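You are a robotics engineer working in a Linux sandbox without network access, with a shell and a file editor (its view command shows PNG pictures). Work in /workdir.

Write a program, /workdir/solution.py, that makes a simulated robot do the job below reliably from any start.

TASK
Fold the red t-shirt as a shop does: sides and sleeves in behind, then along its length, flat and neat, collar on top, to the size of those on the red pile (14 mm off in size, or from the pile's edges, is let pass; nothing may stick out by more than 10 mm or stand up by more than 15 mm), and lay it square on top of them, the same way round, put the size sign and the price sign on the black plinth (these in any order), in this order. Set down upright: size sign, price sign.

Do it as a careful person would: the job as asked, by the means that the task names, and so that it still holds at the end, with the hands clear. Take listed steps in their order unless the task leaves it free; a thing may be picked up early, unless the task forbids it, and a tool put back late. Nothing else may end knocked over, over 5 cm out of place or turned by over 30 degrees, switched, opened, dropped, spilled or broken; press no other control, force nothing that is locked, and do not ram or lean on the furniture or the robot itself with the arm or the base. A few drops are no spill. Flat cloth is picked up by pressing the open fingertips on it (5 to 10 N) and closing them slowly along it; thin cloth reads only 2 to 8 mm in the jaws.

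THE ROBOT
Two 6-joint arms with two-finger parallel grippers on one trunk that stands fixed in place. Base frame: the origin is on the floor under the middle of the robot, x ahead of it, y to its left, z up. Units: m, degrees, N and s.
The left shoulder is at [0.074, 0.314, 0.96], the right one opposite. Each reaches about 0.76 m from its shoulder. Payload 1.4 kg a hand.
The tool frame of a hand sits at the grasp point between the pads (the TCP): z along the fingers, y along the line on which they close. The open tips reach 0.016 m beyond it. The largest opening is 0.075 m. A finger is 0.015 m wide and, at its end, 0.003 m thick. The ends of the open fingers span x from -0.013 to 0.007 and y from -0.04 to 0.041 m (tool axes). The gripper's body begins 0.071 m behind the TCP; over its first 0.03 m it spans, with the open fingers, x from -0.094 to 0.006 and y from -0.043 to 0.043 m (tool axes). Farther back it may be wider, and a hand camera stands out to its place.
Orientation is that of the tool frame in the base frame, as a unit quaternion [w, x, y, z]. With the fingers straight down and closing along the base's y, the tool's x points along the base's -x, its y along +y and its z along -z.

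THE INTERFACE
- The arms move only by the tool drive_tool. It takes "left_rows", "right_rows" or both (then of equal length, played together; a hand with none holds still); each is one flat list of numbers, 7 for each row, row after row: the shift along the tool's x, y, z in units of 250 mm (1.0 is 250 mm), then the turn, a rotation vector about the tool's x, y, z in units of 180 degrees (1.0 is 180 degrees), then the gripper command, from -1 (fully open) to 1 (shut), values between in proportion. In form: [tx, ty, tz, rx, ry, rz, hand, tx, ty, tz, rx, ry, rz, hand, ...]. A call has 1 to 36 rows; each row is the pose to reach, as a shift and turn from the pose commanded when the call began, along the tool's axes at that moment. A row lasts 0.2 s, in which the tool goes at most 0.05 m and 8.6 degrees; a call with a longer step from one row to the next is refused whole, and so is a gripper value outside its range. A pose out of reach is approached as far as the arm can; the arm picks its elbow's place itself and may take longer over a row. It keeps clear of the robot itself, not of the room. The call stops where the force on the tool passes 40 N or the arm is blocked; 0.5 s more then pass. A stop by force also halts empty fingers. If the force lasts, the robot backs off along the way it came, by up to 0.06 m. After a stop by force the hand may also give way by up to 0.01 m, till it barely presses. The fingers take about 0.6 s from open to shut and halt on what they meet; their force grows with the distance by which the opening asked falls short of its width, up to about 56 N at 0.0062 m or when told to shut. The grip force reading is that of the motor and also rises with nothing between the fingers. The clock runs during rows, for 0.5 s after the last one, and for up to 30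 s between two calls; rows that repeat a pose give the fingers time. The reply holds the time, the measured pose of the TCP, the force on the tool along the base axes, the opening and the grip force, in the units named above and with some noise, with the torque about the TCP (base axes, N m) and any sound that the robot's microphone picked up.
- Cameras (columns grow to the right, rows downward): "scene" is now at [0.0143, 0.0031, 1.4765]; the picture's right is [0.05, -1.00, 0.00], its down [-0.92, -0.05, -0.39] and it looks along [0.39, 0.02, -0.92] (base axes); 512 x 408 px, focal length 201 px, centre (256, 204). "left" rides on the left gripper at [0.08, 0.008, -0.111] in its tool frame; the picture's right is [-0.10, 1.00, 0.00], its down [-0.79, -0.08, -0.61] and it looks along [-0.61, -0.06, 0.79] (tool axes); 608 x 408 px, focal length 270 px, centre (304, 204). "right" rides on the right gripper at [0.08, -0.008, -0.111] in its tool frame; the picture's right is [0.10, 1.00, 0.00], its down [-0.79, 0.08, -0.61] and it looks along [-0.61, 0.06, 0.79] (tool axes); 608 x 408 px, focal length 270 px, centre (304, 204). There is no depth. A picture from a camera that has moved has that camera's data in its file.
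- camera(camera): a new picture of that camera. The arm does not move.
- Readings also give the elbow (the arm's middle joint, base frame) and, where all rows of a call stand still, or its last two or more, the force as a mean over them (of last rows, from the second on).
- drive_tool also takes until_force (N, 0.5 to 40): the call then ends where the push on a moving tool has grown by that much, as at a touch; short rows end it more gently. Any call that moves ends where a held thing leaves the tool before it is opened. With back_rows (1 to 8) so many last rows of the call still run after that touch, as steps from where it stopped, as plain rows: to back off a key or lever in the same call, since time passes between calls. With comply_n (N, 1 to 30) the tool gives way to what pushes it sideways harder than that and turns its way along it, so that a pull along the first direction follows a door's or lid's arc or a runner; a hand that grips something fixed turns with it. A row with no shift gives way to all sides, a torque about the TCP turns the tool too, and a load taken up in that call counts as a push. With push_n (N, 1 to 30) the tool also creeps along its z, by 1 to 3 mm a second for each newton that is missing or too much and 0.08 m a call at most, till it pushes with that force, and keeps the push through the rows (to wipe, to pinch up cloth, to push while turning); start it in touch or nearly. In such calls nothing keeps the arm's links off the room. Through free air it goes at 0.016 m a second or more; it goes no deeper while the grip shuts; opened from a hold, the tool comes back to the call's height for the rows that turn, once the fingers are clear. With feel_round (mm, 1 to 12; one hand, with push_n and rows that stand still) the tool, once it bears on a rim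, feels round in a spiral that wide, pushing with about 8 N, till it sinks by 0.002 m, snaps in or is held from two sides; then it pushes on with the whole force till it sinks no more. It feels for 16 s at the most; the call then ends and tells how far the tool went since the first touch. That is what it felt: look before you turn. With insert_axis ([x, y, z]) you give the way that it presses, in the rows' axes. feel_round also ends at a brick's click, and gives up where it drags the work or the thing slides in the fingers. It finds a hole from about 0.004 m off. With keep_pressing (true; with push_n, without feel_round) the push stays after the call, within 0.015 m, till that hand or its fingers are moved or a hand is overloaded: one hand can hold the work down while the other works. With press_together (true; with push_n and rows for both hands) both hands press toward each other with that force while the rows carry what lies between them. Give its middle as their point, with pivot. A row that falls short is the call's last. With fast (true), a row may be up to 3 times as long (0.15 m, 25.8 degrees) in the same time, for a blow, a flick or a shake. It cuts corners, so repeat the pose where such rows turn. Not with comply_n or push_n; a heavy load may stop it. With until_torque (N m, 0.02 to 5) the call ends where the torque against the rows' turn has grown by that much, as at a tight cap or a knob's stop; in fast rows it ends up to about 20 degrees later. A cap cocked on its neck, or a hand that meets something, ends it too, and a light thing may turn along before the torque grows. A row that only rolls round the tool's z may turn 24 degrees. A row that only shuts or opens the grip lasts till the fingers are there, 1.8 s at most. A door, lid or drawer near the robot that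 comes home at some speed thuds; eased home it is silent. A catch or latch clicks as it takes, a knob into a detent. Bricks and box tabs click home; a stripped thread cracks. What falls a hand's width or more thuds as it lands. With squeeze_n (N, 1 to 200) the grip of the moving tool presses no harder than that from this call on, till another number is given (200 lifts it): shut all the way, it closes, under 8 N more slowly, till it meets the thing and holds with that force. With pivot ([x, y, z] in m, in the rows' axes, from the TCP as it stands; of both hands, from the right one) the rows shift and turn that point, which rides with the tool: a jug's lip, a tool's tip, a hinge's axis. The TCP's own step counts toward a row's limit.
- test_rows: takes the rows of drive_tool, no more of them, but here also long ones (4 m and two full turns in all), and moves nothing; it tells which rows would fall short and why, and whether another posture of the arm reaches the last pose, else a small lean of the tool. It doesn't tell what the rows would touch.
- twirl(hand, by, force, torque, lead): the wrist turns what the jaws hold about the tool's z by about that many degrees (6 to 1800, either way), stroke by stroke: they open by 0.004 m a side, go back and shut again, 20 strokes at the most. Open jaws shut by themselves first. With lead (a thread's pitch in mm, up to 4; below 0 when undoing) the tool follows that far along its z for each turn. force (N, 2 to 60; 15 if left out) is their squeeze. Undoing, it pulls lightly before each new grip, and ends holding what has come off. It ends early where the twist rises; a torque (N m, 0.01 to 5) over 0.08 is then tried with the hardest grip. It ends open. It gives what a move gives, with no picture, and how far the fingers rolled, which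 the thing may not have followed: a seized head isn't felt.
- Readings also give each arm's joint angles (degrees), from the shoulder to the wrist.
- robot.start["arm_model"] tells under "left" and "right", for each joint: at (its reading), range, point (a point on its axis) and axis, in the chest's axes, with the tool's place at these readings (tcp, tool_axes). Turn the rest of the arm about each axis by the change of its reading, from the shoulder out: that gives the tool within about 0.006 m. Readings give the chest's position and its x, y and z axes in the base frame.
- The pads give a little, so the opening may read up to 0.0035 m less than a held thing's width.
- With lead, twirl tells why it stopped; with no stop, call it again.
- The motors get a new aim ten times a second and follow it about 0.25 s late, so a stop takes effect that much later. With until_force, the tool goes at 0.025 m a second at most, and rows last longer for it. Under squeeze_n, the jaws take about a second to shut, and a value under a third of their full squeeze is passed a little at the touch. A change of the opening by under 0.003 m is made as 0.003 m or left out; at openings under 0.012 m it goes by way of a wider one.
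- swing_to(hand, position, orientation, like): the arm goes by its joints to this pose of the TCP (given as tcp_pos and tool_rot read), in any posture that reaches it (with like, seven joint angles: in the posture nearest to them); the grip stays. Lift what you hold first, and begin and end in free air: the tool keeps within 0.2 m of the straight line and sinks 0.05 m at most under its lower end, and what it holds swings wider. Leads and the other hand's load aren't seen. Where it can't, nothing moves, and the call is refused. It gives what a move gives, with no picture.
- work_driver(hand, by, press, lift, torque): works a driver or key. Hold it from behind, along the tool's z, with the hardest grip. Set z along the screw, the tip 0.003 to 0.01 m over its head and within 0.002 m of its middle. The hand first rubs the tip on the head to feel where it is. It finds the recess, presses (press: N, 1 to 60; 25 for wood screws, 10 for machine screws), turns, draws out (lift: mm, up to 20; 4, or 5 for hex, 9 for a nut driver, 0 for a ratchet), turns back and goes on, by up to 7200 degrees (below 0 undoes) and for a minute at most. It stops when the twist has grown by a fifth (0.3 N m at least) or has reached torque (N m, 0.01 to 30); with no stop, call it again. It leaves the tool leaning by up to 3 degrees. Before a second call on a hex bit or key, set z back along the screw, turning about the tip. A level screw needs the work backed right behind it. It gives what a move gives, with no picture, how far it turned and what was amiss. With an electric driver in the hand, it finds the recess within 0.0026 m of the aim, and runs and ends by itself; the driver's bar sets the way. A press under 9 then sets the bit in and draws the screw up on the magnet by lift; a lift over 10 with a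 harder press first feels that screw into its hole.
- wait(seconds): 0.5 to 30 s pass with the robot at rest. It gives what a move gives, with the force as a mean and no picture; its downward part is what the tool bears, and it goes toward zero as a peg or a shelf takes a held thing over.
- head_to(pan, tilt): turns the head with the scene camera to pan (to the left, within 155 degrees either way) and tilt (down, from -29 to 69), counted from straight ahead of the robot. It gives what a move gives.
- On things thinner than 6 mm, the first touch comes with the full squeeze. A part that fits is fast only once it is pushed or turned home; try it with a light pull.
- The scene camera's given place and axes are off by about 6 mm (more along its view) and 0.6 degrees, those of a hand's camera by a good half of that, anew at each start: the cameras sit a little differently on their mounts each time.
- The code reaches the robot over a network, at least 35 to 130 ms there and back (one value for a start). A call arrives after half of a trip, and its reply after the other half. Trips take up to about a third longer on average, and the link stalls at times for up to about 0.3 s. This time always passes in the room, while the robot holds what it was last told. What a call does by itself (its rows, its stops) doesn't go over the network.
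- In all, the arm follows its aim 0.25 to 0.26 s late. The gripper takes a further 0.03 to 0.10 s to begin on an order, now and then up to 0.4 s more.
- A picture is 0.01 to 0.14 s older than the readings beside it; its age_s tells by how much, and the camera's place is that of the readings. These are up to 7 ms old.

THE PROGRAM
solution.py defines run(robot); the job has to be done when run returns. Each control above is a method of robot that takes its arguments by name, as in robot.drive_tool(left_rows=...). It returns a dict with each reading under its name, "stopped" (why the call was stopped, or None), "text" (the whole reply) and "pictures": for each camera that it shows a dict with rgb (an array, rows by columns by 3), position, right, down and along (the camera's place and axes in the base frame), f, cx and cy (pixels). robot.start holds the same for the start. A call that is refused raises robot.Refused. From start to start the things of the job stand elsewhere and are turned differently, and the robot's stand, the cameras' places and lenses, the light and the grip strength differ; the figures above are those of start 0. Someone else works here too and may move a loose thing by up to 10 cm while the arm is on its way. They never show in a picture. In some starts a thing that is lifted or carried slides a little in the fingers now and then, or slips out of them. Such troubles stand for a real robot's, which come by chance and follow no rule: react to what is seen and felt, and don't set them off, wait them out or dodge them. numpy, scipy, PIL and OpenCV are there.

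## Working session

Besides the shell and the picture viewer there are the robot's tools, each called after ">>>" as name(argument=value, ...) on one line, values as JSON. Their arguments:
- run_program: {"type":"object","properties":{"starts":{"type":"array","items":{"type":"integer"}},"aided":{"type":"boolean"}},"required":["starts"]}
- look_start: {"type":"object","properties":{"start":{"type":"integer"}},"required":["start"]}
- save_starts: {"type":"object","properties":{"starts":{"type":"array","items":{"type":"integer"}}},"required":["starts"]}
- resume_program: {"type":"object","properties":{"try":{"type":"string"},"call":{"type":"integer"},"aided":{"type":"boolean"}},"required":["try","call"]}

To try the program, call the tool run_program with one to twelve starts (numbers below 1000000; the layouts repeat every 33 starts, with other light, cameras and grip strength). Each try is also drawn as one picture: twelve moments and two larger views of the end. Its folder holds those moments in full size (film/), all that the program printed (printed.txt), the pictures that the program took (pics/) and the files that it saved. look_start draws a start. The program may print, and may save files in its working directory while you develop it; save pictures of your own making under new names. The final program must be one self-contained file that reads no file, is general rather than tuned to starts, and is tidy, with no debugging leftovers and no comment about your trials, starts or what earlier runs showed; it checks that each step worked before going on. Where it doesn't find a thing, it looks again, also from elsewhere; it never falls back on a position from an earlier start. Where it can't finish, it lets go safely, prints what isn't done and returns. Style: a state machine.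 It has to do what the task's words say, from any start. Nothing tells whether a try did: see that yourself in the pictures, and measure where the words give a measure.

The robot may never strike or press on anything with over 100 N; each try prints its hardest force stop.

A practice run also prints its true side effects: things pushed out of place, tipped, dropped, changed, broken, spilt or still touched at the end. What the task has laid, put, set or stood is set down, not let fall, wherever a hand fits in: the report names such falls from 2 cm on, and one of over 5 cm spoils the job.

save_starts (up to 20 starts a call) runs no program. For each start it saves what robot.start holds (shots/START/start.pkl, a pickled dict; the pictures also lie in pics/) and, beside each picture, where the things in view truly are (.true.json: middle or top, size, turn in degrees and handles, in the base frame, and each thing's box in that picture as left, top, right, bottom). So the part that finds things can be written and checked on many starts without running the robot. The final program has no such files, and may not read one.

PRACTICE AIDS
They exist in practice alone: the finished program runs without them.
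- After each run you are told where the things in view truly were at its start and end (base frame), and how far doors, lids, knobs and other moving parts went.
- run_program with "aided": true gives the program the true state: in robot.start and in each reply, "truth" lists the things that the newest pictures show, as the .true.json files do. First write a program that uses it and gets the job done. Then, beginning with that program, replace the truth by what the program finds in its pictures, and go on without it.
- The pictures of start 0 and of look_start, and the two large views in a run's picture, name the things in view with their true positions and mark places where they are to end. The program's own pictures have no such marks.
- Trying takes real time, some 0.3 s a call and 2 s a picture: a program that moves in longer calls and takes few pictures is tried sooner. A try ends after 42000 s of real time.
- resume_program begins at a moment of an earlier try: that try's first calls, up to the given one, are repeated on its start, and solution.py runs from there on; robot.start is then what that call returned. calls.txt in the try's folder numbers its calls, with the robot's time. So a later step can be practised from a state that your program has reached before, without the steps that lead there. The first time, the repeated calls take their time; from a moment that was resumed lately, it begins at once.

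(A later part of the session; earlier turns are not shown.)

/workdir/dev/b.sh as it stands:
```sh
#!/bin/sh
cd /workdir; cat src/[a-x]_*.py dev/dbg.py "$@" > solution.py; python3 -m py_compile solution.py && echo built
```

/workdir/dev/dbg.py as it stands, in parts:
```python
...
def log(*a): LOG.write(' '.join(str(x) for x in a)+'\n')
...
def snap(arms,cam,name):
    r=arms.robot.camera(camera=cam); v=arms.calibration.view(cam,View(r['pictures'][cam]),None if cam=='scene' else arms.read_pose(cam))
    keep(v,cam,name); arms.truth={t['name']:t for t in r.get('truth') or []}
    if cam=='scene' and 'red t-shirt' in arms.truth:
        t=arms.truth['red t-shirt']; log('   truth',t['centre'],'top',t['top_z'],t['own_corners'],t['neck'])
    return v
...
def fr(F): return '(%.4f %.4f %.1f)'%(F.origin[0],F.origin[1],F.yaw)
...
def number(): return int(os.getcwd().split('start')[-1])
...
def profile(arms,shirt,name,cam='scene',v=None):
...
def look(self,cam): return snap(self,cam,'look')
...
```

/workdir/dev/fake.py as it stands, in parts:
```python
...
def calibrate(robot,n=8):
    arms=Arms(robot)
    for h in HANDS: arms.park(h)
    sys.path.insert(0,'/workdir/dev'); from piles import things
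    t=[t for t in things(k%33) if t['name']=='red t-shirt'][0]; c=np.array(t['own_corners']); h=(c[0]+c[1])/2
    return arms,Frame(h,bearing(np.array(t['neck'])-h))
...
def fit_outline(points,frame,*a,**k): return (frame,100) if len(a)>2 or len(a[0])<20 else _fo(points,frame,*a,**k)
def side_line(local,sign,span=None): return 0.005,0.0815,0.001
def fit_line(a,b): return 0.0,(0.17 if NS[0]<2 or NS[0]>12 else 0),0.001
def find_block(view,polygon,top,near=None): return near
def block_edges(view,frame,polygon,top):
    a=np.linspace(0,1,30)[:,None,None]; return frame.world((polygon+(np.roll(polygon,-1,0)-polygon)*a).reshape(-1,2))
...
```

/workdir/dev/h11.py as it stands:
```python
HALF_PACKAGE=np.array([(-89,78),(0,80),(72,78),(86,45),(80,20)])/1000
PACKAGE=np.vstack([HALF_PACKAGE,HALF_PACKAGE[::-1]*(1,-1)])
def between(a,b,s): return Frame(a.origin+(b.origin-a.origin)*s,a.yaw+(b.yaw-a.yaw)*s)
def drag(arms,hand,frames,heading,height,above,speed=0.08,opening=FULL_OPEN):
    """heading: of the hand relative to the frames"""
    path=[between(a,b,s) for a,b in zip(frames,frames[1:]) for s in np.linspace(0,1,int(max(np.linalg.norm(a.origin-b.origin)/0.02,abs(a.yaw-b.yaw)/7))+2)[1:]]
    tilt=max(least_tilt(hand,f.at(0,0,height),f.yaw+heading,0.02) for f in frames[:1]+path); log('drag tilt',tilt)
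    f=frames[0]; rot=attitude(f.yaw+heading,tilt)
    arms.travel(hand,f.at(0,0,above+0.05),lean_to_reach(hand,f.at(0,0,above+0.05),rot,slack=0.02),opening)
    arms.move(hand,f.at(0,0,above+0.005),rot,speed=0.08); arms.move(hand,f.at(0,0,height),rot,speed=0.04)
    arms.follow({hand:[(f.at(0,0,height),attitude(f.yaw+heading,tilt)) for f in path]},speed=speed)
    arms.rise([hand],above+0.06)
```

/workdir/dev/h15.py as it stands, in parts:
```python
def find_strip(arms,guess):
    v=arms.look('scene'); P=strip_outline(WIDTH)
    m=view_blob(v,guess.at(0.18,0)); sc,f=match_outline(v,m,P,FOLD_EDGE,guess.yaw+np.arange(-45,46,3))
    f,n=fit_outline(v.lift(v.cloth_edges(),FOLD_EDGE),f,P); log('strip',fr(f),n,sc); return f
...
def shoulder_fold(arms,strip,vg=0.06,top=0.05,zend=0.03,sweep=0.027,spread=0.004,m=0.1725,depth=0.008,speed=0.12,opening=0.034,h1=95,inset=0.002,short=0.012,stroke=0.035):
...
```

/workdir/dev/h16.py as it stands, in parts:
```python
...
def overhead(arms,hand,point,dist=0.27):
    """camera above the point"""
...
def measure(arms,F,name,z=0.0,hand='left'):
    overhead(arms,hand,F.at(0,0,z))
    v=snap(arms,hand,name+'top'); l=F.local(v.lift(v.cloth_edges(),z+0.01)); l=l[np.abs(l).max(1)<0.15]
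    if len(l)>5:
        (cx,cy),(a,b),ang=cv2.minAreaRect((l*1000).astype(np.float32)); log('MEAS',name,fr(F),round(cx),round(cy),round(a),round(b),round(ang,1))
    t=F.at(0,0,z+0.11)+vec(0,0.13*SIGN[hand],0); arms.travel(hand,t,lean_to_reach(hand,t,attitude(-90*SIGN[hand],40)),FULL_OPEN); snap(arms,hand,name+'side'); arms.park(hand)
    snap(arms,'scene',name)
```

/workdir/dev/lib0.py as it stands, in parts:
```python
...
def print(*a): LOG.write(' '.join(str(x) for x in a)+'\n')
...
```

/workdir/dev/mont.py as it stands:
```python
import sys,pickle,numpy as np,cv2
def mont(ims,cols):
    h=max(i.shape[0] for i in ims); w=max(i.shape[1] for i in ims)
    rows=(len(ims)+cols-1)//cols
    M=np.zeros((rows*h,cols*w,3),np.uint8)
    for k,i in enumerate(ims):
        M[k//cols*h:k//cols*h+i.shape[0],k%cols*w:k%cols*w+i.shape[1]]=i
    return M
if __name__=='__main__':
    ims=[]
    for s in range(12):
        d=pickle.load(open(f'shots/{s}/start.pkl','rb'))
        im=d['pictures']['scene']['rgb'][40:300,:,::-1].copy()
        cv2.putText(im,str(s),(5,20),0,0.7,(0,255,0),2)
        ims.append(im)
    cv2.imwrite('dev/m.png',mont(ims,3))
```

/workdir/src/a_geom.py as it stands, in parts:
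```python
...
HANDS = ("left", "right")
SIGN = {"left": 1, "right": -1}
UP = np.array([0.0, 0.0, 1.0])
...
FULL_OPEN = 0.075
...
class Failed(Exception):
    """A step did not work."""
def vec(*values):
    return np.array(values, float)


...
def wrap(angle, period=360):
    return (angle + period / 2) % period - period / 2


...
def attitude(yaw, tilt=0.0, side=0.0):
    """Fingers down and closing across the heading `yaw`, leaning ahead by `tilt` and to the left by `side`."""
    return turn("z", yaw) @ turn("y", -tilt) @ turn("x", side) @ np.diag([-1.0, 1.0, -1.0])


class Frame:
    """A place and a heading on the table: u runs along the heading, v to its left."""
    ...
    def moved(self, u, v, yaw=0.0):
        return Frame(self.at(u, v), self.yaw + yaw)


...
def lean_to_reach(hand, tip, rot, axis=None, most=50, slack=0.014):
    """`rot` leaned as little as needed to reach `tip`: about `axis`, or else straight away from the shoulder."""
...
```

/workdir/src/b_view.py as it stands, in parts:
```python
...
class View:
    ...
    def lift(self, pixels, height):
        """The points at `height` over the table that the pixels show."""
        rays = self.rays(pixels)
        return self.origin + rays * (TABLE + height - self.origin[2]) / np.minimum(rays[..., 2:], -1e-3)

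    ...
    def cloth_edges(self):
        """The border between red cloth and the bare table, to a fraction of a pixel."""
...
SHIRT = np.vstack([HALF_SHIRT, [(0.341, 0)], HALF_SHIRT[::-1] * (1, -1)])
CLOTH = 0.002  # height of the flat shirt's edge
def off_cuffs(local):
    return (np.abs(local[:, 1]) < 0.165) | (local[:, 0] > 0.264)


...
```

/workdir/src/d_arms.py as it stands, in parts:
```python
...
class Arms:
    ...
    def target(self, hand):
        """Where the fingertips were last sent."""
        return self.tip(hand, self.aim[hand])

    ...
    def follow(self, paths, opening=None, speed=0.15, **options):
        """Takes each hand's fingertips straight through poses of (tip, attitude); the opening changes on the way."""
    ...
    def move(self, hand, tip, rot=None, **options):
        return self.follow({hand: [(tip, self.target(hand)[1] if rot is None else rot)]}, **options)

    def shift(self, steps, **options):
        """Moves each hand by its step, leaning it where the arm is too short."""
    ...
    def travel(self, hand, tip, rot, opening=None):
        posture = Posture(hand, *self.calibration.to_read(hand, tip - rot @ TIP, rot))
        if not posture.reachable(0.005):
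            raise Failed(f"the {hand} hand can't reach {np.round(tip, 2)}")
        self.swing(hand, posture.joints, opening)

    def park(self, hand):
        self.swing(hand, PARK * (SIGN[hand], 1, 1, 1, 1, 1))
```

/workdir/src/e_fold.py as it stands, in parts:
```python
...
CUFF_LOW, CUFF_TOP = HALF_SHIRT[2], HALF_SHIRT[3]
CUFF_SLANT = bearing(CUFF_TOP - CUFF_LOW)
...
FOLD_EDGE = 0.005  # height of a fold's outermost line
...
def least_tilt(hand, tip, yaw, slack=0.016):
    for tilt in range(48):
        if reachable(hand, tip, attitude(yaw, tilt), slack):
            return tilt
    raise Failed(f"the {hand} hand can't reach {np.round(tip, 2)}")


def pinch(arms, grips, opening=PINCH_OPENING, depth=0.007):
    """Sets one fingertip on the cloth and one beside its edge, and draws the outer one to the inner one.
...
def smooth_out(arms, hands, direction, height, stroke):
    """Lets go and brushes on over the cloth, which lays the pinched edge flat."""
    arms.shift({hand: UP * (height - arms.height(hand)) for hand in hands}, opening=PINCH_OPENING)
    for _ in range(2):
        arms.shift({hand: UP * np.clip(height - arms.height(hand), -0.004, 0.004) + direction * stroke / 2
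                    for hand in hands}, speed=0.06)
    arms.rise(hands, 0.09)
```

View /workdir/runs/011_start49/v14_strip_l.png

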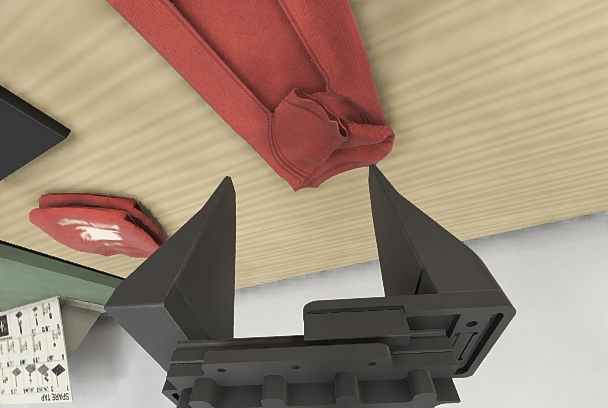

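View /workdir/start0/pics/000_scene.png

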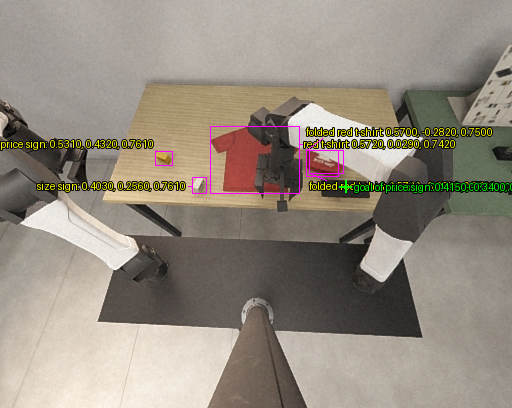

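```bash
cd /workdir; ls runs/016_start229 runs/025_start229 runs/024_start229 runs/026_start229; grep -v '^  #' runs/016_start229/log.txt | cut -c1-300; grep -v '^  #' runs/026_start229/log.txt | cut -c1-300; cat dev/e13.py dev/e16.py dev/e17.py; grep -v '^  #' runs/013_start229/log.txt | cut -c1-260 | head -50
```

```text
runs/016_start229:
calls.txt
film
film.png
log.txt
pics
printed.txt
solution.py
v01_look_s.json
v01_look_s.png
v02_half_s.json
v02_half_s.png
v03_spun_l.json
v03_spun_l.png
v04_spun_s.json
v04_spun_s.png
v05_push_r.json
v05_push_r.png
v06_pushed_s.json
v06_pushed_s.png
v07_look_s.json
v07_look_s.png
v08_grip_r.json
v08_grip_r.png
v09_hang_s.json
v09_hang_s.png
v10_hang_r.json
v10_hang_r.png
v11_laid_r.json
v11_laid_r.png
v12_final_s.json
v12_final_s.png
v13_final_l.json
v13_final_l.png
v14_side_l.json
v14_side_l.png

runs/024_start229:
calls.txt
film
film.png
log.txt
pics
printed.txt
solution.py
v01_look_s.json
v01_look_s.png
v02_grip_r.json
v02_grip_r.png
v03_laid_r.json
v03_laid_r.png
v04_laid_s.json
v04_laid_s.png
v05_flippedtop_l.json
v05_flippedtop_l.png
v06_flippedside_l.json
v06_flippedside_l.png
v07_flipped_s.json
v07_flipped_s.png

runs/025_start229:
calls.txt
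film
film.png
log.txt
pics
printed.txt
solution.py
v01_look_s.json
v01_look_s.png
v02_grip_r.json
v02_grip_r.png
v03_laid_r.json
v03_laid_r.png
v04_laid_s.json
v04_laid_s.png
v05_flippedtop_l.json
v05_flippedtop_l.png
v06_flippedside_l.json
v06_flippedside_l.png
v07_flipped_s.json
v07_flipped_s.png

runs/026_start229:
calls.txt
film
film.png
log.txt
pics
printed.txt
solution.py
v01_look_s.json
v01_look_s.png
v02_grip_r.json
v02_grip_r.png
v03_laid_r.json
v03_laid_r.png
v04_laid_s.json
v04_laid_s.png
v05_flippedtop_l.json
v05_flippedtop_l.png
v06_flippedside_l.json
v06_flippedside_l.png
v07_flipped_s.json
v07_flipped_s.png
  pic v01_look_s
   truth [0.433, 0.036, 0.753] top 0.774 [[0.516, 0.0, 0.748], [0.508, 0.064, 0.747], [0.469, 0.028, 0.748], [0.465, 0.056, 0.75]] [0.526, 0.029, 0.742]
package fold 180.1 slope -0.055 mid -2.1
  pic v02_half_s
   truth [0.434, 0.042, 0.752] top 0.778 [[0.492, 0.108, 0.752], [0.431, 0.121, 0.747], [0.452, 0.072, 0.743], [0.424, 0.077, 0.748]] [0.47, 0.127, 0.742]
  pic v03_spun_l
  pic v04_spun_s
   truth [0.424, 0.064, 0.753] top 0.777 [[0.359, 0.127, 0.75], [0.345, 0.064, 0.747], [0.394, 0.084, 0.746], [0.389, 0.056, 0.75]] [0.34, 0.105, 0.742]
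  pic v05_push_r
  pic v06_pushed_s
   truth [0.424, 0.064, 0.753] top 0.777 [[0.359, 0.127, 0.75], [0.345, 0.064, 0.747], [0.394, 0.084, 0.746], [0.389, 0.056, 0.75]] [0.34, 0.105, 0.742]
  pic v07_look_s
   truth [0.424, 0.064, 0.753] top 0.777 [[0.359, 0.127, 0.75], [0.345, 0.064, 0.747], [0.394, 0.084, 0.746], [0.389, 0.056, 0.75]] [0.34, 0.105, 0.742]
pk (0.5182 0.0492 156.4) 0.4127144141423308 -0.008171549409807008 0.010779386251096918
FLIP {'vg': 0.058, 'tilt': 33, 'opening': 0.03, 'hang': 0.19, 'top': 0.0, 'spread': 0.006}
  pic v08_grip_r
 g {'left': array([ 0.0185, -0.0579]), 'right': array([0.0151, 0.0424])}
  pic v09_hang_s
   truth [0.438, 0.059, 0.795] top 0.87 [[0.407, 0.116, 0.746], [0.382, 0.051, 0.746], [0.432, 0.069, 0.754], [0.42, 0.046, 0.761]] [0.385, 0.095, 0.742]
  pic v10_hang_r
  pic v11_laid_r
  pic v12_final_s
   truth [0.402, -0.015, 0.753] top 0.774 [[0.451, 0.085, 0.752], [0.423, -0.078, 0.741], [0.471, -0.021, 0.742], [0.463, -0.017, 0.741]] [0.506, -0.009, 0.742]
  pic v13_final_l
  pic v14_side_l
  pic v01_look_s
   truth [0.433, 0.036, 0.753] top 0.774 [[0.516, 0.0, 0.748], [0.508, 0.064, 0.747], [0.469, 0.028, 0.748], [0.465, 0.056, 0.75]] [0.526, 0.029, 0.742]
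fold edge -0.04525040780463602 -0.08637289222444282 0.0021142906030491987
FLIP2 {'half': 0.08, 'L': 0.17, 'vg': 0.056, 'top': 0.16, 'over': 0.0, 'pull': 0.25, 'speed': 0.22, 'tilt': 33, 'opening': 0.03, 'zend': 0.018, 'spread': 0.003, 'depth': 0.007, 'fast': 5, 'shape': 1.0, 'sweep': 0.024}
  pic v02_grip_r
 g {'left': array([0.0313, 0.0435]), 'right': array([ 0.0323, -0.0414])}
  pic v03_laid_r
  pic v04_laid_s
   truth [0.481, 0.031, 0.752] top 0.775 [[0.447, -0.054, 0.748], [0.447, 0.083, 0.744], [0.44, 0.018, 0.744], [0.456, 0.053, 0.748]] [0.378, 0.029, 0.742]
  pic v05_flippedtop_l
MEAS flipped (0.4565 0.0383 179.6) -36 7 173 205 87.5
  pic v06_flippedside_l
  pic v07_flipped_s
   truth [0.498, 0.033, 0.754] top 0.781 [[0.458, -0.051, 0.752], [0.461, 0.086, 0.744], [0.45, 0.021, 0.743], [0.468, 0.055, 0.749]] [0.382, 0.037, 0.742]
def find_strip(arms,guess):
    v=arms.look('scene'); P=strip_outline(WIDTH)
    m=view_blob(v,guess.at(0.18,0)); sc,f=match_outline(v,m,P,FOLD_EDGE,guess.yaw+np.arange(-45,46,3))
    f,n=fit_outline(v.lift(v.cloth_edges(),FOLD_EDGE),f,P); log('strip',fr(f),n,sc); return f
def view_blob(v,p):
    labels,_=ndimage.label(v.red_mask()); c,r=np.round(v.project(p)).astype(int); return labels==labels[r,c]

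def shoulder_fold(arms,strip,vg=0.07,arc=0.6,zend=0.03,sweep=0.02,spread=0.004,m=0.1725,depth=0.005,pull=0.22,speed=0.12,far=62):
    log('SH',{k:v for k,v in locals().items() if isinstance(v,(float,int,str,tuple))})
    rev=abs(wrap(strip.yaw))>90; s={h:SIGN[h]*(-1 if rev else 1) for h in HANDS}; yaw=wrap(strip.yaw,180)
    h0,h1=(90,far) if rev else (far,90)
    edge={h:strip.at(np.interp(vg-0.008,(0.0545,0.1145),(0.3444,0.3183)),vg*s[h]) for h in HANDS}
    tilt={h:max(30,least_tilt(h,edge[h]+0.05*UP,yaw-h0*SIGN[h],0.018)) for h in HANDS}
    rots={h:attitude(yaw-h0*SIGN[h],tilt[h]) for h in HANDS}
    ok=pinch(arms,{h:(edge[h],-s[h]*rots[h][:,1],rots[h]) for h in HANDS},depth=depth)
    snap(arms,'right','sh')
    if not ok: raise Failed('shoulder pinch')
    g={h:strip.local(arms.tip(h)[0]) for h in HANDS}; log(' g',g,tilt); u0=np.mean([g[h][0] for h in HANDS])
    z0=0.0
    if rev:
        back=max(strip.at(u0,0)[0]-pull,0); z0=0.02
        arms.follow({h:[(strip.at(u0+min(back,0.02),g[h][1],0.012),rots[h]),(strip.at(u0+back,g[h][1],z0),rots[h])] for h in HANDS},speed=0.08)
        strip=strip.moved(back,0)
    R=u0-m; paths={h:[] for h in HANDS}
    for sh in np.linspace(0,1,17)[1:]:
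        over,up=(1-np.cos(np.pi*sh))/2,np.sin(np.pi*sh)
        for h in HANDS:
            goal=2*m-g[h][0]+0.005
            tip=strip.at(g[h][0]+(goal-g[h][0])*over,g[h][1]+s[h]*spread*min(1,3*sh),arc*R*up+z0*(1-sh)+zend*sh)
            paths[h].append((tip,lean_to_reach(h,tip,attitude(yaw-(h0+(h1-h0)*over)*SIGN[h],tilt[h]+(32-tilt[h])*over),slack=0.016)))
    arms.follow({h:paths[h][:10] for h in HANDS},speed=speed); snap(arms,'right','mid')
    arms.follow({h:paths[h][10:] for h in HANDS},speed=speed); snap(arms,'right','end'); snap(arms,'scene','end')
    smooth_out(arms,HANDS,-strip.axes[:,0],sweep,0.05)
    for h in HANDS: arms.park(h)
    return strip.moved(0.08,0,180)

def views(arms,F,name,z=0.0):
    snap(arms,'scene',name)
    arms.travel('left',F.at(0,0,0.2+z)+vec(-0.04,0.04,0),lean_to_reach('left',F.at(0,0,0.2+z)+vec(-0.04,0.04,0),attitude(-45,8),slack=0.02),FULL_OPEN); snap(arms,'left',name+'top')
    t=F.at(0,0,0.06+z)+vec(0,0.13,0); arms.travel('left',t+0.05*UP,lean_to_reach('left',t+0.05*UP,attitude(-90,40)),FULL_OPEN); snap(arms,'left',name+'side'); arms.park('left')

def run(robot):
    k=counter()
    arms=resumed(robot,'013_start229')
    try:
        v=arms.look('scene'); pile=find_block(v,FOLDED,PILE_TOP,Frame((0.53,-0.3),0))
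        strip=Frame((0.3426,0.0433),-4.0)
        if k==-1:
            a=strip.moved(0.1375,0); b=Frame((0.455,0.045),a.yaw+172)
            drag(arms,'left',[a,a.moved(-0.03,0)],-90,-0.003,0.02,0.15); a=a.moved(-0.03,0); drag(arms,'left',[a,b],-90,-0.003,0.02,0.15); arms.park('left')
            strip=find_strip(arms,Frame(b.origin,150).moved(-0.1375,0))
            a=strip.moved(0.1375,0); drag(arms,'left',[a,Frame(a.origin,185)],-270,-0.003,0.02,0.15); arms.park('left'); strip=find_strip(arms,Frame(a.origin,180).moved(-0.1375,0))
            views(arms,strip.moved(0.18,0),'spun')
            pk=shoulder_fold(arms,strip)
            pk=find_block(arms.look('scene'),PACKAGE,0.022,pk); log('pk',fr(pk)); views(arms,pk,'folded')
        else:
            a=strip.moved(0.07,0); b=Frame((0.265+0.07,0.01),0)
            drag(arms,'left',[a,b],-90,-0.003,0.02,0.08); arms.park('left')
            strip=find_strip(arms,b.moved(-0.07,0))
            pk=shoulder_fold(arms,strip,depth=0.012,vg=0.068)
            pk=find_block(arms.look('scene'),PACKAGE,0.022,pk); log('pk',fr(pk)); views(arms,pk,'folded')
            goal=Frame((0.46,0.03),pk.yaw%360+195)
            drag(arms,'left',[Frame(pk.origin,pk.yaw%360),goal],-125-pk.yaw%360,0.008,0.03,0.15); arms.park('left')
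            pk=find_block(arms.look('scene'),PACKAGE,0.022,Frame(goal.origin,0)); log('pk',fr(pk)); views(arms,pk,'spun')
        pk.yaw=wrap(pk.yaw)
        slide_on(arms,pk,pile,over=0.012)
    except Exception as e:
        import traceback; log(traceback.format_exc())
def run(robot):
    k=counter()
    arms=resumed(robot,'013_start229')
    try:
        pk=Frame((0.4563,0.0344),-3.0)
        E=fold_edge(arms,pk)
        pk=flip2(arms,E,0.08,0.17,**[dict(),dict(top=0.11),dict(fast=5,top=0.16)][k])
        measure(arms,pk,'flipped')
    except Exception as e:
        import traceback; log(traceback.format_exc())
def run(robot):
    k=counter()
    arms=resumed(robot,'013_start229')
    try:
        pk=Frame((0.4563,0.0344),-3.0)
        if k==0:
            measure(arms,pk,'before')
            goal=Frame((0.43,0.03),pk.yaw+193)
            drag(arms,'left',[pk,goal],-125-pk.yaw,0.008,0.03,0.15); arms.park('left')
        pk=find_block(arms.look('scene'),PACKAGE,0.022,Frame((0.43,0.03),180)); log('pk',fr(pk))
        if k==0: measure(arms,pk,'spun')
        pk=turn_over(arms,pk,**[dict(),dict()][k])
        measure(arms,pk,'flipped')
    except Exception as e:
        import traceback; log(traceback.format_exc())
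shirt0 (0.3295 0.0557 -2.7)
shirt (0.3400 0.0376 -3.5) [1.05 0.98 1.03 0.76 0.96 1.04 1.09 1.07 1.05 1.   0.96 1.   1.   1.01 1.04 0.94 1.05]
CAL {'arm': {'left': [-0.00797, -0.01307, 0.00241, -0.07934, 0.01043, -0.03236, 0.01166, 0.00161, 0.00816, 0.00599, -0.00347, 0.00111, 0.00232], 'right': [-0.01819, -0.01849, 0.00974, -0.03096, 0.02137, 0.03878, 0.00928, 0.00413, 0.00372, 0.00026, 0.00318, -0.
pile (0.5321 -0.3053 -6.4)
  pic v01_look_s
   truth [0.511, 0.035, 0.742] top 0.755 [[0.326, -0.094, 0.742], [0.333, 0.175, 0.744], [0.602, 0.231, 0.749], [0.591, -0.176, 0.742]] [0.669, 0.032, 0.742]
  pic v02_look_s
   truth [0.507, 0.02, 0.745] top 0.779 [[0.326, -0.094, 0.742], [0.334, 0.17, 0.753], [0.591, 0.06, 0.774], [0.593, -0.175, 0.742]] [0.667, 0.034, 0.742]
  PROF held           L  130  117  104  nan   82  nan  nan | R  135  134  134  134  nan  nan  122 | W  265  252  238  nan  nan  nan  nan
   slope -0.284 surplus -12.5 scatter 1.7 [-12.2075  20.06  ]
  pic v03_look_s
   truth [0.508, 0.018, 0.745] top 0.78 [[0.326, -0.094, 0.742], [0.328, 0.129, 0.755], [0.604, 0.059, 0.774], [0.593, -0.175, 0.742]] [0.667, 0.034, 0.742]
  PROF held           L  101   97   92   87   81  nan  nan | R  135  134  134  134  nan  nan  122 | W  235  231  226  221  nan  nan  nan
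   slope -0.105 surplus -2.2 scatter 0.7 [-0.7298 19.2885]
  pic v04_look_s
   truth [0.511, 0.017, 0.745] top 0.775 [[0.326, -0.093, 0.742], [0.332, 0.088, 0.749], [0.617, 0.063, 0.771], [0.593, -0.175, 0.742]] [0.669, 0.033, 0.742]
  PROF held           L   83   82   81   81   80  nan  nan | R  134  134  133  133  nan  nan  124 | W  217  216  214  214  nan  nan  nan
   slope -0.027 surplus -3.5 scatter 0.6 [11.3114 20.6347]
  pic v05_look_s
   truth [0.512, 0.016, 0.745] top 0.775 [[0.326, -0.092, 0.742], [0.335, 0.087, 0.748], [0.619, 0.063, 0.77], [0.593, -0.175, 0.741]] [0.67, 0.032, 0.742]
  PROF held           L   83   82   81   81   81  nan  nan | R  133  133  133  133  nan  nan  126 | W  216  215  214  214  nan  nan  nan
   slope -0.018 surplus -2.5 scatter 0.6 [14.0129 20.1042]
  pic v06_leftdone_s
   truth [0.511, 0.015, 0.745] top 0.774 [[0.326, -0.092, 0.742], [0.334, 0.088, 0.75], [0.613, 0.025, 0.755], [0.593, -0.175, 0.742]] [0.67, 0.032, 0.742]
  PROF leftdone       L   84   83   82   81   80   76   77 | R  133  133  133  133  nan  nan  126 | W  217  216  215  214  nan  nan  203
  pic v07_look_s
   truth [0.511, 0.01, 0.745] top 0.773 [[0.322, -0.092, 0.742], [0.336, 0.087, 0.75], [0.613, 0.018, 0.753], [0.58, -0.175, 0.745]] [0.669, 0.019, 0.742]
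  pic v08_look_s
   truth [0.509, 0.027, 0.748] top 0.784 [[0.321, -0.054, 0.757], [0.336, 0.087, 0.75], [0.613, 0.018, 0.753], [0.598, 0.005, 0.778]] [0.669, 0.019, 0.742]
  PROF held           L   83   83   82   82   81   79   78 | R  108  101   94  nan   77  nan  nan | W  191  184  176  nan  158  nan  nan
   slope -0.168 surplus -7.7 scatter 0.7 [-11.6832  21.4428]
  pic v09_look_s
   truth [0.51, 0.028, 0.748] top 0.784 [[0.323, -0.023, 0.752], [0.336, 0.087, 0.75], [0.613, 0.018, 0.753], [0.607, 0.005, 0.778]] [0.669, 0.019, 0.742]
  PROF held           L   84   83   82   82   81   80   76 | R   92   89   84  nan   77  nan  nan | W  176  172  166  nan  159  nan  nan
   slope -0.124 surplus -12.0 scatter 1.0 [-0.7343 20.8163]
  pic v10_look_s
   truth [0.513, 0.03, 0.748] top 0.784 [[0.332, 0.015, 0.751], [0.336, 0.087, 0.75], [0.615, 0.019, 0.753], [0.617, 0.002, 0.779]] [0.669, 0.019, 0.742]
  PROF held           L   83   82   82   82   82   80   75 | R   75   75   77  nan   78  nan  nan | W  158  158  159  nan  160  nan  nan
   slope 0.009 surplus -1.4 scatter 0.8 [10.7058 19.0018]
  pic v11_rightdone_s
   truth [0.512, 0.031, 0.748] top 0.778 [[0.333, 0.014, 0.755], [0.336, 0.087, 0.75], [0.612, 0.018, 0.752], [0.607, 0.047, 0.766]] [0.669, 0.019, 0.742]
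  PROF rightdone      L   83   82   82   82   82   80   75 | R   77   78   79   80   76   71   73 | W  160  160  161  162  158  151  148
  pic v12_look_s
   truth [0.512, 0.031, 0.748] top 0.778 [[0.333, 0.014, 0.755], [0.336, 0.087, 0.75], [0.612, 0.018, 0.752], [0.607, 0.047, 0.766]] [0.669, 0.019, 0.742]
strip (0.3426 0.0433 -4.0) 147 303
LEN {'arc': 0.6, 'pull': 0.22, 'zpull': 0.02, 'vg': 0.055, 'tilt': 35, 'zend': 0.03, 'sweep': 0.02, 'speed': 0.12, 'spread': 0.005, 'short': 0.03}
  pic v13_hem_r
 g {'left': array([0.0296, 0.0432]), 'right': array([ 0.0306, -0.0415])}
  pic v14_pulled_s
   truth [0.366, 0.04, 0.748] top 0.779 [[0.21, 0.027, 0.775], [0.208, 0.086, 0.77], [0.467, 0.028, 0.753], [0.462, 0.056, 0.766]] [0.524, 0.03, 0.743]
```

```bash
cd /workdir; cat dev/v.py; python3 dev/v.py 3 1 runs/016_start229/v10_hang_r.png runs/016_start229/v13_final_l.png runs/016_start229/v14_side_l.png runs/025_start229/v03_laid_r.png runs/025_start229/v05_flippedtop_l.png runs/025_start229/v06_flippedside_l.png runs/024_start229/v03_laid_r.png runs/024_start229/v05_flippedtop_l.png runs/024_start229/v06_flippedside_l.png; cat runs/013_start229/calls.txt | sed -n 30,80p | cut -c1-120
```

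```text
import sys,cv2,numpy as np,glob
sys.path.insert(0,'/workdir/dev')
from mont import mont
# usage: v.py cols scale file[:x0,y0,x1,y1] ...
cols=int(sys.argv[1]);sc=float(sys.argv[2]);ims=[]
for a in sys.argv[3:]:
    f,*c=a.split(':')
    for g in sorted(glob.glob(f)):
        im=cv2.imread(g)
        if c:
            x0,y0,x1,y1=map(int,c[0].split(','));im=im[y0:y1,x0:x1]
        s=float(c[1]) if len(c)>1 else sc
        im=cv2.resize(im,None,fx=s,fy=s,interpolation=cv2.INTER_CUBIC if s>1 else cv2.INTER_AREA)
        cv2.putText(im,(g.split('/')[1].split('start')[-1]+' ' if g.startswith('runs') else '')+g.split('/')[-1][:-4],(3,14),0,0.5,(0,255,0),1)
        ims.append(im)
cv2.imwrite('/workdir/dev/m.png',mont(ims,cols))
30 50.7 s camera
31 53.3 s drive_tool
32 53.4 s camera
33 55.6 s drive_tool
34 55.6 s camera
35 57.8 s drive_tool
36 57.9 s camera
37 59.9 s drive_tool
38 60.1 s camera
39 65.5 s drive_tool
40 70.3 s drive_tool
41 71.5 s drive_tool
42 73.2 s drive_tool
43 75.0 s drive_tool
44 75.1 s camera
45 78.7 s drive_tool
46 78.8 s camera
47 79.8 s drive_tool
48 79.9 s camera
49 80.9 s drive_tool
50 81.0 s camera
51 81.8 s drive_tool
52 81.8 s camera
53 83.2 s drive_tool
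54 84.6 s drive_tool
55 86.0 s drive_tool
56 87.2 s drive_tool
57 92.6 s drive_tool
58 92.7 s camera
59 97.5 s drive_tool
60 98.7 s drive_tool
61 100.4 s drive_tool
62 102.2 s drive_tool
63 102.4 s camera
64 106.4 s drive_tool
65 106.5 s camera
66 107.5 s drive_tool
67 107.6 s camera
68 108.8 s drive_tool
69 108.9 s camera
70 109.7 s drive_tool
71 111.1 s drive_tool
72 112.5 s drive_tool
73 113.7 s drive_tool
74 119.8 s drive_tool
75 119.8 s camera
76 120.0 s camera
77 126.8 s drive_tool
78 133.4 s drive_tool
79 134.6 s drive_tool
80 135.8 s drive_tool
```

View /workdir/dev/m.png

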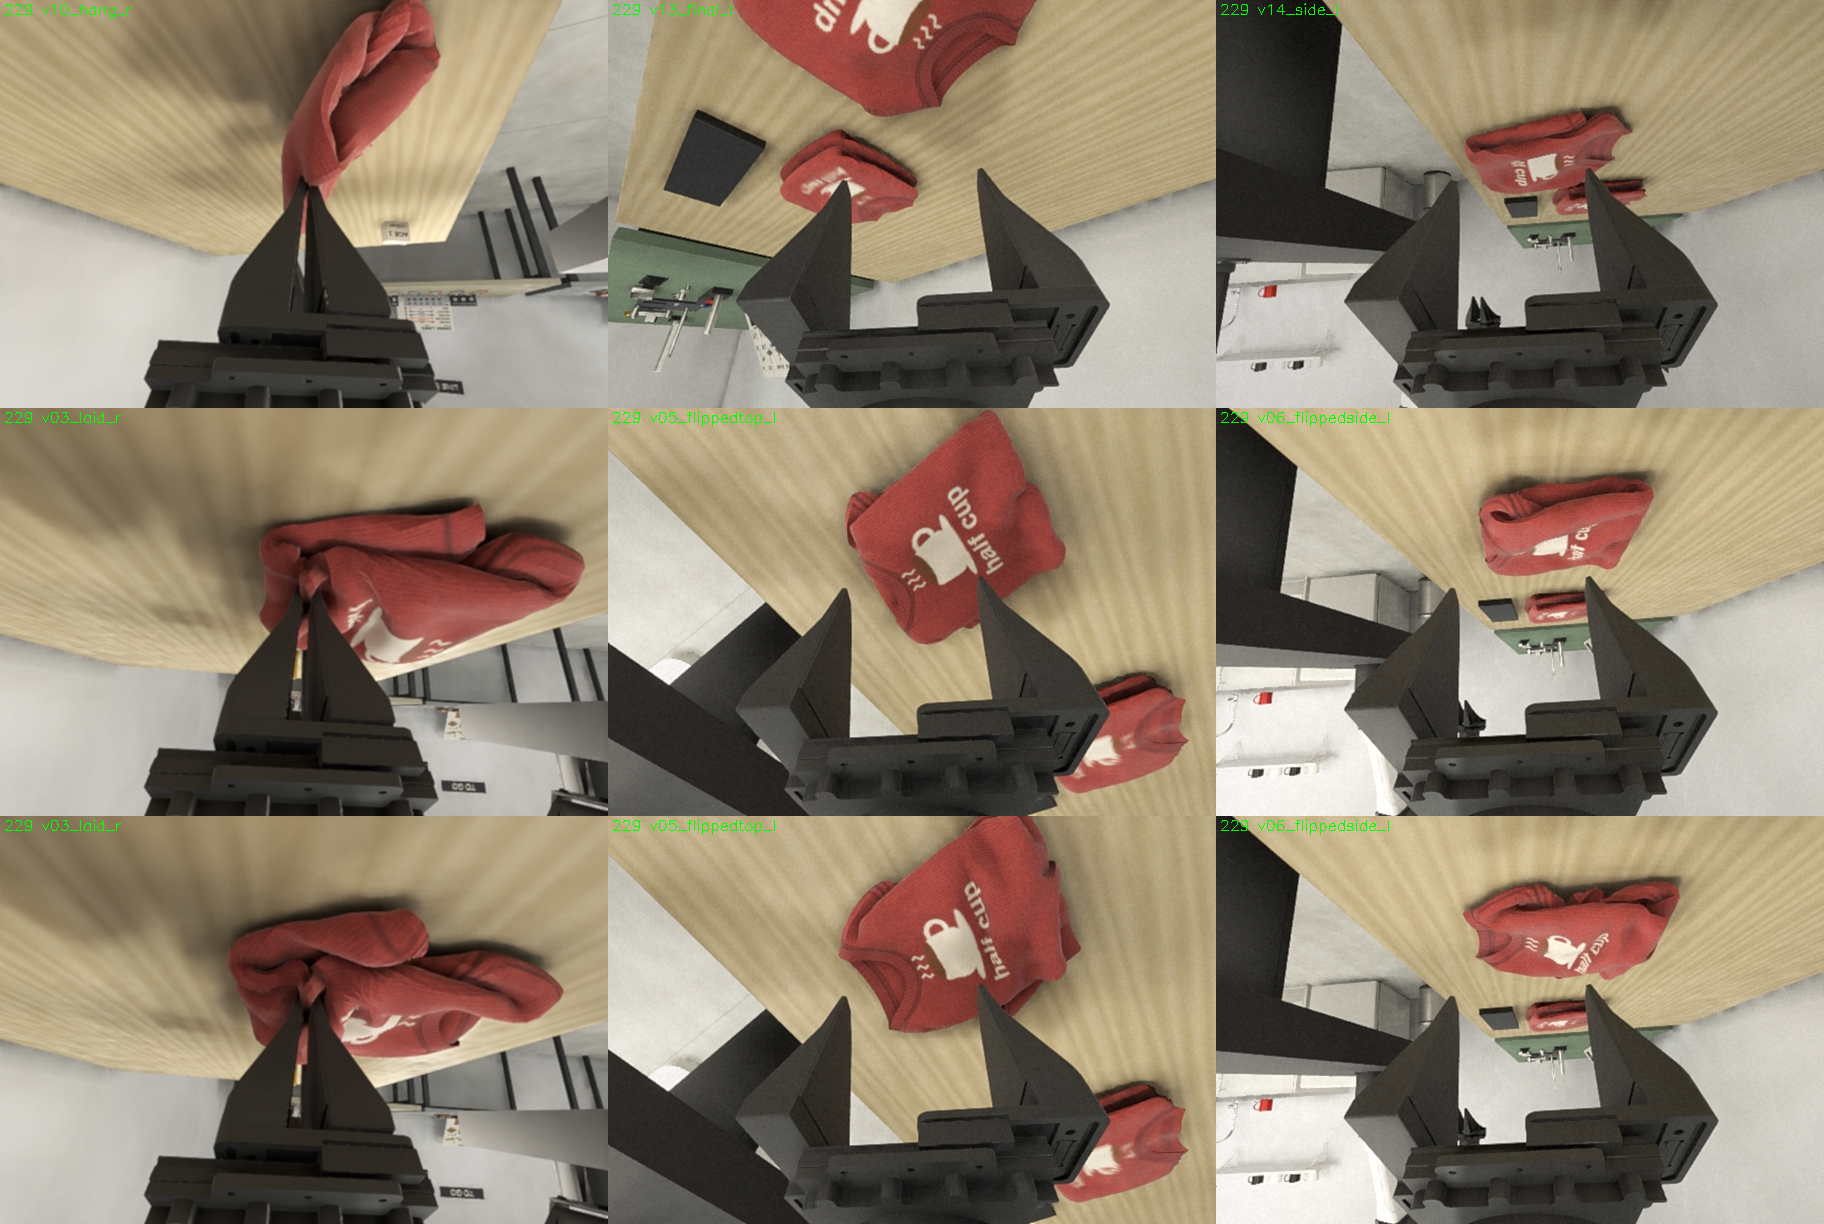

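```bash
cd /workdir; cat > dev/h18.py <<'EOF'
def kw(name,d): log(name,{k:v for k,v in d.items() if isinstance(v,(float,int,str,tuple))})
def unmoved_for(sign,width):
    def unmoved(local):
        own = sign * local[:, 1]
        return ((local[:, 0] < 0.004) | ((own > 0.12) & (local[:, 0] < 0.15))
                | ((own < 0.05) & (local[:, 0] > 0.33) & (own > -0.05))
                | ((own < 0.05) & off_cuffs(local) & (width > 0.2)))
    return unmoved
def side2(arms,shirt,hand,half,mode='back',back=0.02,first=(0.0,0.02),sweep=0.013,taper=0.0,share0=0.3,arc=0.55,bow=0.015,stroke=0.06):
    kw('SIDE',locals())
    sign=SIGN[hand]; width=half+(0.1346 if hand=='left' else half)
    if mode=='before': corner(arms,shirt,hand,half-taper)
    cuff = shirt.at(*(CUFF_LOW + share0 * (CUFF_TOP - CUFF_LOW)) * (1, sign))
    yaw = shirt.yaw + sign * CUFF_SLANT
    rot = attitude(yaw, least_tilt(hand, cuff + 0.05 * UP, yaw))
    if not pinch(arms, {hand: (cuff, -sign * rot[:, 1], rot)}): raise Failed("pinch")
    view = arms.look("scene")
    shirt = fit_outline(view.lift(view.cloth_edges(), CLOTH), shirt, SHIRT, unmoved_for(sign,width), (0.005, 0.002, 0.002))[0]
    u, v = shirt.local(arms.tip(hand)[0]) * (1, sign)
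    radius = v - half
    goal = vec(u + first[0], half - radius + first[1])
    poses, tilt = [], least_tilt(hand, cuff, yaw)
    for share in np.linspace(0, 1, 13)[1:]:
        over, up = (1 - np.cos(np.pi * share)) / 2, np.sin(np.pi * share)
        tip = shirt.at(u + (goal[0] - u) * share - bow * up, sign * (v + (goal[1] - v) * over), arc * radius * up + 0.018 * share)
        yaw = shirt.yaw + sign * (CUFF_SLANT - 2*CUFF_SLANT * over)
        tilt = max(tilt, least_tilt(hand, tip, yaw, 0.016 + 0.012 * share))
        poses.append((tip, attitude(yaw, tilt)))
    arms.follow({hand: poses}, speed=0.1)
    rot = poses[-1][1]
    def step_by(step):
        nonlocal rot
        tip = arms.target(hand)[0] + shirt.axes @ vec(step[0], sign * step[1], 0)
        rot = lean_to_reach(hand, tip, rot, rot[:, 1]); arms.move(hand, tip, rot, speed=0.04)
    if mode=='back':
        for _ in range(4):
            view = arms.look("scene")
            local = shirt.local(view.lift(view.cloth_edges(), FOLD_EDGE))
            own, other = side_line(local, sign), side_line(local, -sign)
            slope = own[0] - taper/0.2; surplus=own[1]+0.2*own[0]-half
            profile(arms, shirt, 'held', v=view); log('   slope %.3f surplus %.1f scatter %.1f' % (slope, surplus * 1000, own[2] * 1000), (shirt.local(arms.tip(hand)[0]) * (1, sign) - (u, half - radius)) * 1000)
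            step = vec(np.clip(-0.14 * slope, -0.004, 0.012), np.clip(-1.5 * surplus, -0.025, 0) if abs(slope)<0.05 else 0)
            if np.abs(step).max() < 0.003: break
            step_by(step)
        if back: step_by((-back,0)); profile(arms,shirt,'back')
    else: profile(arms,shirt,'held')
    smooth_out(arms, (hand,), -sign * rot[:, 1], sweep, stroke)
    if mode=='after':
        arms.park(hand); corner(arms,shirt,hand,half-taper,look=True)
    return shirt
def corner(arms,shirt,hand,half,u=0.022,look=False,loop=0.018):
    sign=SIGN[hand]; ve=0.1346
    if look:
        view=arms.look('scene'); profile(arms,shirt,'precorner',v=view); l=shirt.local(view.lift(view.cloth_edges(),CLOTH))*(1,sign)
        ve=np.median(l[(np.abs(l[:,0]-u)<0.012)&(l[:,1]>0.06)&(l[:,1]<0.15),1]); log('  edge at',ve)
        if ve<0.12: log('corner already up'); return
    e=shirt.at(u,sign*ve); rot=attitude(shirt.yaw,0)
    if not pinch(arms,{hand:(e,-sign*rot[:,1],rot)}): raise Failed('corner pinch')
    u,v=shirt.local(arms.tip(hand)[0])*(1,sign); radius=v+(0.1346-ve)-half; goal=half-radius+loop-0.018
    log('  corner',u,v,goal)
    poses=[]
    for share in np.linspace(0,1,9)[1:]:
        over, up = (1 - np.cos(np.pi * share)) / 2, np.sin(np.pi * share)
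        poses.append((shirt.at(u,sign*(v+(goal-v)*over),0.6*radius*up+0.016*share),rot))
    arms.follow({hand:poses},speed=0.08); snap(arms,hand,'corner')
    smooth_out(arms,(hand,),-sign*rot[:,1],0.011,0.03)
    arms.park(hand); profile(arms,shirt,'corner')

def fold_hem(arms,strip,at=0.172,arc=0.6,pull=0.22,zpull=0.02,vg=0.058,tilt=30,zend=0.03,sweep=0.02,speed=0.12,spread=0.003,short=0.03):
    kw('LEN',locals())
    ahead=strip.axes[:,0]
    rots={h:attitude(strip.yaw-90*SIGN[h],tilt) for h in HANDS}
    if not pinch(arms,{h:(strip.at(0,vg*SIGN[h]),ahead,rots[h]) for h in HANDS}): raise Failed('hem pinch')
    g={h:strip.local(arms.tip(h)[0]) for h in HANDS}; log(' g',g); u0=np.mean([g[h][0] for h in HANDS])
    back=max(strip.at(u0,0)[0]-pull,0)
    arms.follow({h:[(strip.at(u0-min(back,0.02),g[h][1],0.012),rots[h]),(strip.at(u0-back,g[h][1],zpull),rots[h])] for h in HANDS},speed=0.08)
    strip=strip.moved(-back,0)
    uf=at+0.006; R=uf-u0; goal=uf+R-short; paths={h:[] for h in HANDS}
    for sh in np.linspace(0,1,17)[1:]:
        over,up=(1-np.cos(np.pi*sh))/2,np.sin(np.pi*sh)
        for h in HANDS:
            tip=strip.at(u0+(goal-u0)*over,g[h][1]+SIGN[h]*spread*min(1,3*sh),arc*R*up+zpull*(1-sh)+zend*sh)
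            paths[h].append((tip,lean_to_reach(h,tip,rots[h],slack=0.016)))
    arms.follow(paths,speed=speed)
    for _ in range(3):
        v=arms.look('scene'); l=strip.local(v.lift(v.cloth_edges(),0.008))
        m=(np.abs(l[:,1])<0.06)&(np.abs(l[:,0]-at+0.012)<0.06)
        sl,off,sc=fit_line(l[m,1],l[m,0]); log('   fold at %.1f slope %.3f scatter %.1f'%(off*1000,sl,sc*1000))
        step=np.clip(1.7*(at-off),0,0.04)
        if step<0.003: break
        arms.shift({h:ahead*step for h in HANDS},speed=0.05)
    smooth_out(arms,HANDS,ahead,sweep,0.04)
    for h in HANDS: arms.park(h)
    return strip.moved(off+0.089,0,-np.degrees(sl))

def flip3(arms,pk,vg=0.06,tilt=27,opening=0.03,depth=0.007,top=0.2,xtop=0.56,run=0.2,zend=0.018,spread=0.003,speed=0.12,sweep=0.024,curve=1.0):
    """pk: face-down package, heading toward the robot"""
    kw('FLIP3',locals())
    v=arms.look('scene'); l=pk.local(block_edges(v,pk,PACKAGE*1.05,0.022))
    m=(l[:,0]<-0.06)&(np.abs(l[:,1])<0.055); sl,off,sc=fit_line(l[m,1],l[m,0])
    sides=[np.median(l[(l[:,0]>-0.07)&(l[:,0]<-0.02)&(l[:,1]*s>0.05),1]) for s in (1,-1)]; log('fold edge',sl,off,sc,sides)
    E=pk.moved(off,np.mean(sides),180-np.degrees(sl)); E.yaw=wrap(E.yaw); ahead=E.axes[:,0]; log('E',fr(E))
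    rots={h:attitude(E.yaw-90*SIGN[h],tilt) for h in HANDS}
    rots={h:lean_to_reach(h,E.at(0,vg*SIGN[h],0.05),rots[h],rots[h][:,1],slack=0.016) for h in HANDS}
    ok=pinch(arms,{h:(E.at(0,vg*SIGN[h]),-ahead,rots[h]) for h in HANDS},opening,depth)
    snap(arms,'right','grip')
    if not ok: raise Failed('pinch')
    g={h:E.local(arms.tip(h)[0]) for h in HANDS}; log(' g',g); u0=np.mean([g[h][0] for h in HANDS]); half=(g['left'][1]-g['right'][1])/2
    A=E.moved(u0,(g['left'][1]+g['right'][1])/2); B=Frame((xtop,0.0),0)
    def poses(F,u,z,sp):
        out={}
        for h in HANDS:
            t=F.at(u,SIGN[h]*(half+sp),z); out[h]=(t,lean_to_reach(h,t,attitude(F.yaw-90*SIGN[h],tilt),slack=0.016))
        return out
    def go(ps,speed): arms.follow({h:[p[h] for p in ps] for h in HANDS},speed=speed)
    go([poses(between(A,B,s),0,0.012+(top-0.012)*s,spread*min(1,3*s)) for s in np.linspace(0,1,7)],speed)
    snap(arms,'right','hang')
    down=[poses(B,-run*s,zend+(top-zend)*(1-s**curve),spread) for s in np.linspace(0,1,11)[1:]]
    go(down[:6],speed); snap(arms,'right','down'); go(down[6:],speed); snap(arms,'right','laid')
    arms.shift({h:-B.axes[:,0]*0.013 for h in HANDS},opening=0.03,speed=0.02)
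    smooth_out(arms,HANDS,-B.axes[:,0],sweep,0.03)
    for h in HANDS: arms.park(h)
    return B.moved(-run+0.075,0)
def strip_view(arms,strip):
    overhead(arms,'left',strip.at(0.24,0)); snap(arms,'left','striptop')
    t=strip.at(0.26,0.13,0.09); arms.travel('left',t,lean_to_reach('left',t,attitude(-90,45)),FULL_OPEN); snap(arms,'left','stripside'); arms.park('left')
EOF
cat > dev/e18.py <<'EOF'
SV=[dict(mode='back',back=0.022),dict(mode='before',first=(-0.005,0.02)),dict(mode='after',first=(-0.015,0.02)),dict(mode='back',back=0.035,taper=0.008)]
M2=[(0.2,dict()),(0.2,dict(top=0.16,run=0.21,curve=1.5))]
def run(robot):
    k=number()//33-12
    arms,shirt=calibrate(robot)
    try:
        for hand,sw in (('left',0.013),('right',0.016)):
            shirt=side2(arms,shirt,hand,0.078,sweep=sw,**SV[k%4]); arms.park(hand); profile(arms,shirt,hand+'done')
        strip=find_strip(arms,shirt); strip_view(arms,strip)
        if k<8:
            at,f=M2[k//4]
            pk=fold_hem(arms,strip,at)
            goal=Frame((0.43,0.02),pk.yaw+197)
            drag(arms,'left',[pk,goal],-125-pk.yaw,0.008,0.03,0.15); arms.park('left')
            pk=find_block(arms.look('scene'),PACKAGE,0.022,Frame(goal.origin,180)); log('pk',fr(pk))
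            measure(arms,pk,'spun')
            pk=flip3(arms,pk,**f)
        else:
            a=strip.moved(0.07,0); b=Frame((0.265+0.07,0.01),0)
            drag(arms,'left',[a,b],-90,-0.003,0.02,0.08); arms.park('left')
            strip=find_strip(arms,b.moved(-0.07,0))
            pk=shoulder_fold(arms,strip,top=0.075)
        measure(arms,pk,'final')
    except Exception as e:
        import traceback; log(traceback.format_exc())
EOF
dev/b.sh dev/h11.py dev/h12.py dev/h15.py dev/h16.py dev/h18.py dev/e18.py; cat dev/fake.py | head -60; python3 -c "print([31+33*k for k in range(12,24)])"
```

```text
built
"""dry run of solution.py against a kinematic stand-in (checks script errors, reach and row limits only)"""
import os,sys,pickle,shutil
k=int(sys.argv[1]); d='/tmp/fake_start%d'%k; shutil.rmtree(d,ignore_errors=True); os.makedirs(d); os.chdir(d)
exec(open('/workdir/solution.py').read())
class Fake:
    class Refused(Exception): pass
    def __init__(s):
        s.start=pickle.load(open('/workdir/shots/%d/start.pkl'%(k%33),'rb')); s.t=0; s.pose={}; s.w={h:0.075 for h in HANDS}
        for h in HANDS:
            w,x,y,z=s.start[h+'_tool_rot']; s.pose[h]=(np.array(s.start[h+'_tcp_pos']),Rotation.from_quat([x,y,z,w]).as_matrix())
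    def r(s):
        o=dict(t=round(s.t,1),stopped=None,text='',pictures={})
        for h in HANDS:
            x,y,z,w=Rotation.from_matrix(s.pose[h][1]).as_quat()
            o.update({h+'_tcp_pos':s.pose[h][0].tolist(),h+'_tool_rot':[w,x,y,z],h+'_force':[0,0,0],h+'_gripper_width':s.w[h],h+'_finger_force':0})
        return o
    def wait(s,seconds): s.t+=seconds; return s.r()
    def head_to(s,**k): return s.r()
    def camera(s,camera): o=s.r(); o['pictures'][camera]=s.start['pictures'][camera]; return o
    def drive_tool(s,**kw):
        n=set()
        for h in HANDS:
            if h+'_rows' in kw:
                rows=np.array(kw[h+'_rows']).reshape(-1,7); n.add(len(rows)); p0,R0=s.pose[h]; p,R=p0,R0; assert len(rows)<=36
                for r in rows:
                    p2,R2=p0+R0@r[:3]*0.25,R0@exp_turn(r[3:6]*np.pi)
                    m=3 if kw.get('fast') else 1; assert np.linalg.norm(p2-p)<=0.05*m and np.degrees(np.linalg.norm(log_turn(R.T@R2)))<=8.6*m,'row too long'
                    P=Posture(h,p2,R2)
                    if P.slack<0.003 or np.any(np.abs(P.joints)>(145,116,172,88,80,117)): print('UNREACHABLE',h,p2,P.joints.round(0),P.slack)
                    p,R=p2,R2
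                s.pose[h]=(p,R); s.w[h]=max((1-rows[-1,6])/2*0.075,0.003)
        assert len(n)==1; s.t+=0.5+0.2*n.pop(); return s.r()
def calibrate(robot,n=8):
    arms=Arms(robot)
    for h in HANDS: arms.park(h)
    sys.path.insert(0,'/workdir/dev'); from piles import things
    t=[t for t in things(k%33) if t['name']=='red t-shirt'][0]; c=np.array(t['own_corners']); h=(c[0]+c[1])/2
    return arms,Frame(h,bearing(np.array(t['neck'])-h))
_fo=fit_outline
def fit_outline(points,frame,*a,**k): return (frame,100) if len(a)>2 or len(a[0])<20 else _fo(points,frame,*a,**k)
def side_line(local,sign,span=None): return 0.005,0.0815,0.001
def fit_line(a,b): return 0.0,(0.17 if NS[0]<2 or NS[0]>12 else 0),0.001
def find_block(view,polygon,top,near=None): return near
def block_edges(view,frame,polygon,top):
    a=np.linspace(0,1,30)[:,None,None]; return frame.world((polygon+(np.roll(polygon,-1,0)-polygon)*a).reshape(-1,2))
def find_strip(arms,guess): return guess
def counter(): return k//33
_res=resumed
def resumed(robot,f):
    for h in HANDS: robot.pose[h]=forward(h,PARK*(SIGN[h],1,1,1,1,1))
    return _res(robot,f)
run(Fake()); LOG.close()
L=open('log.txt').read().split('\n'); print('\n'.join(x[:170] for x in L[-int(sys.argv[2]) if len(sys.argv)>2 else -4:]))
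[427, 460, 493, 526, 559, 592, 625, 658, 691, 724, 757, 790]
```

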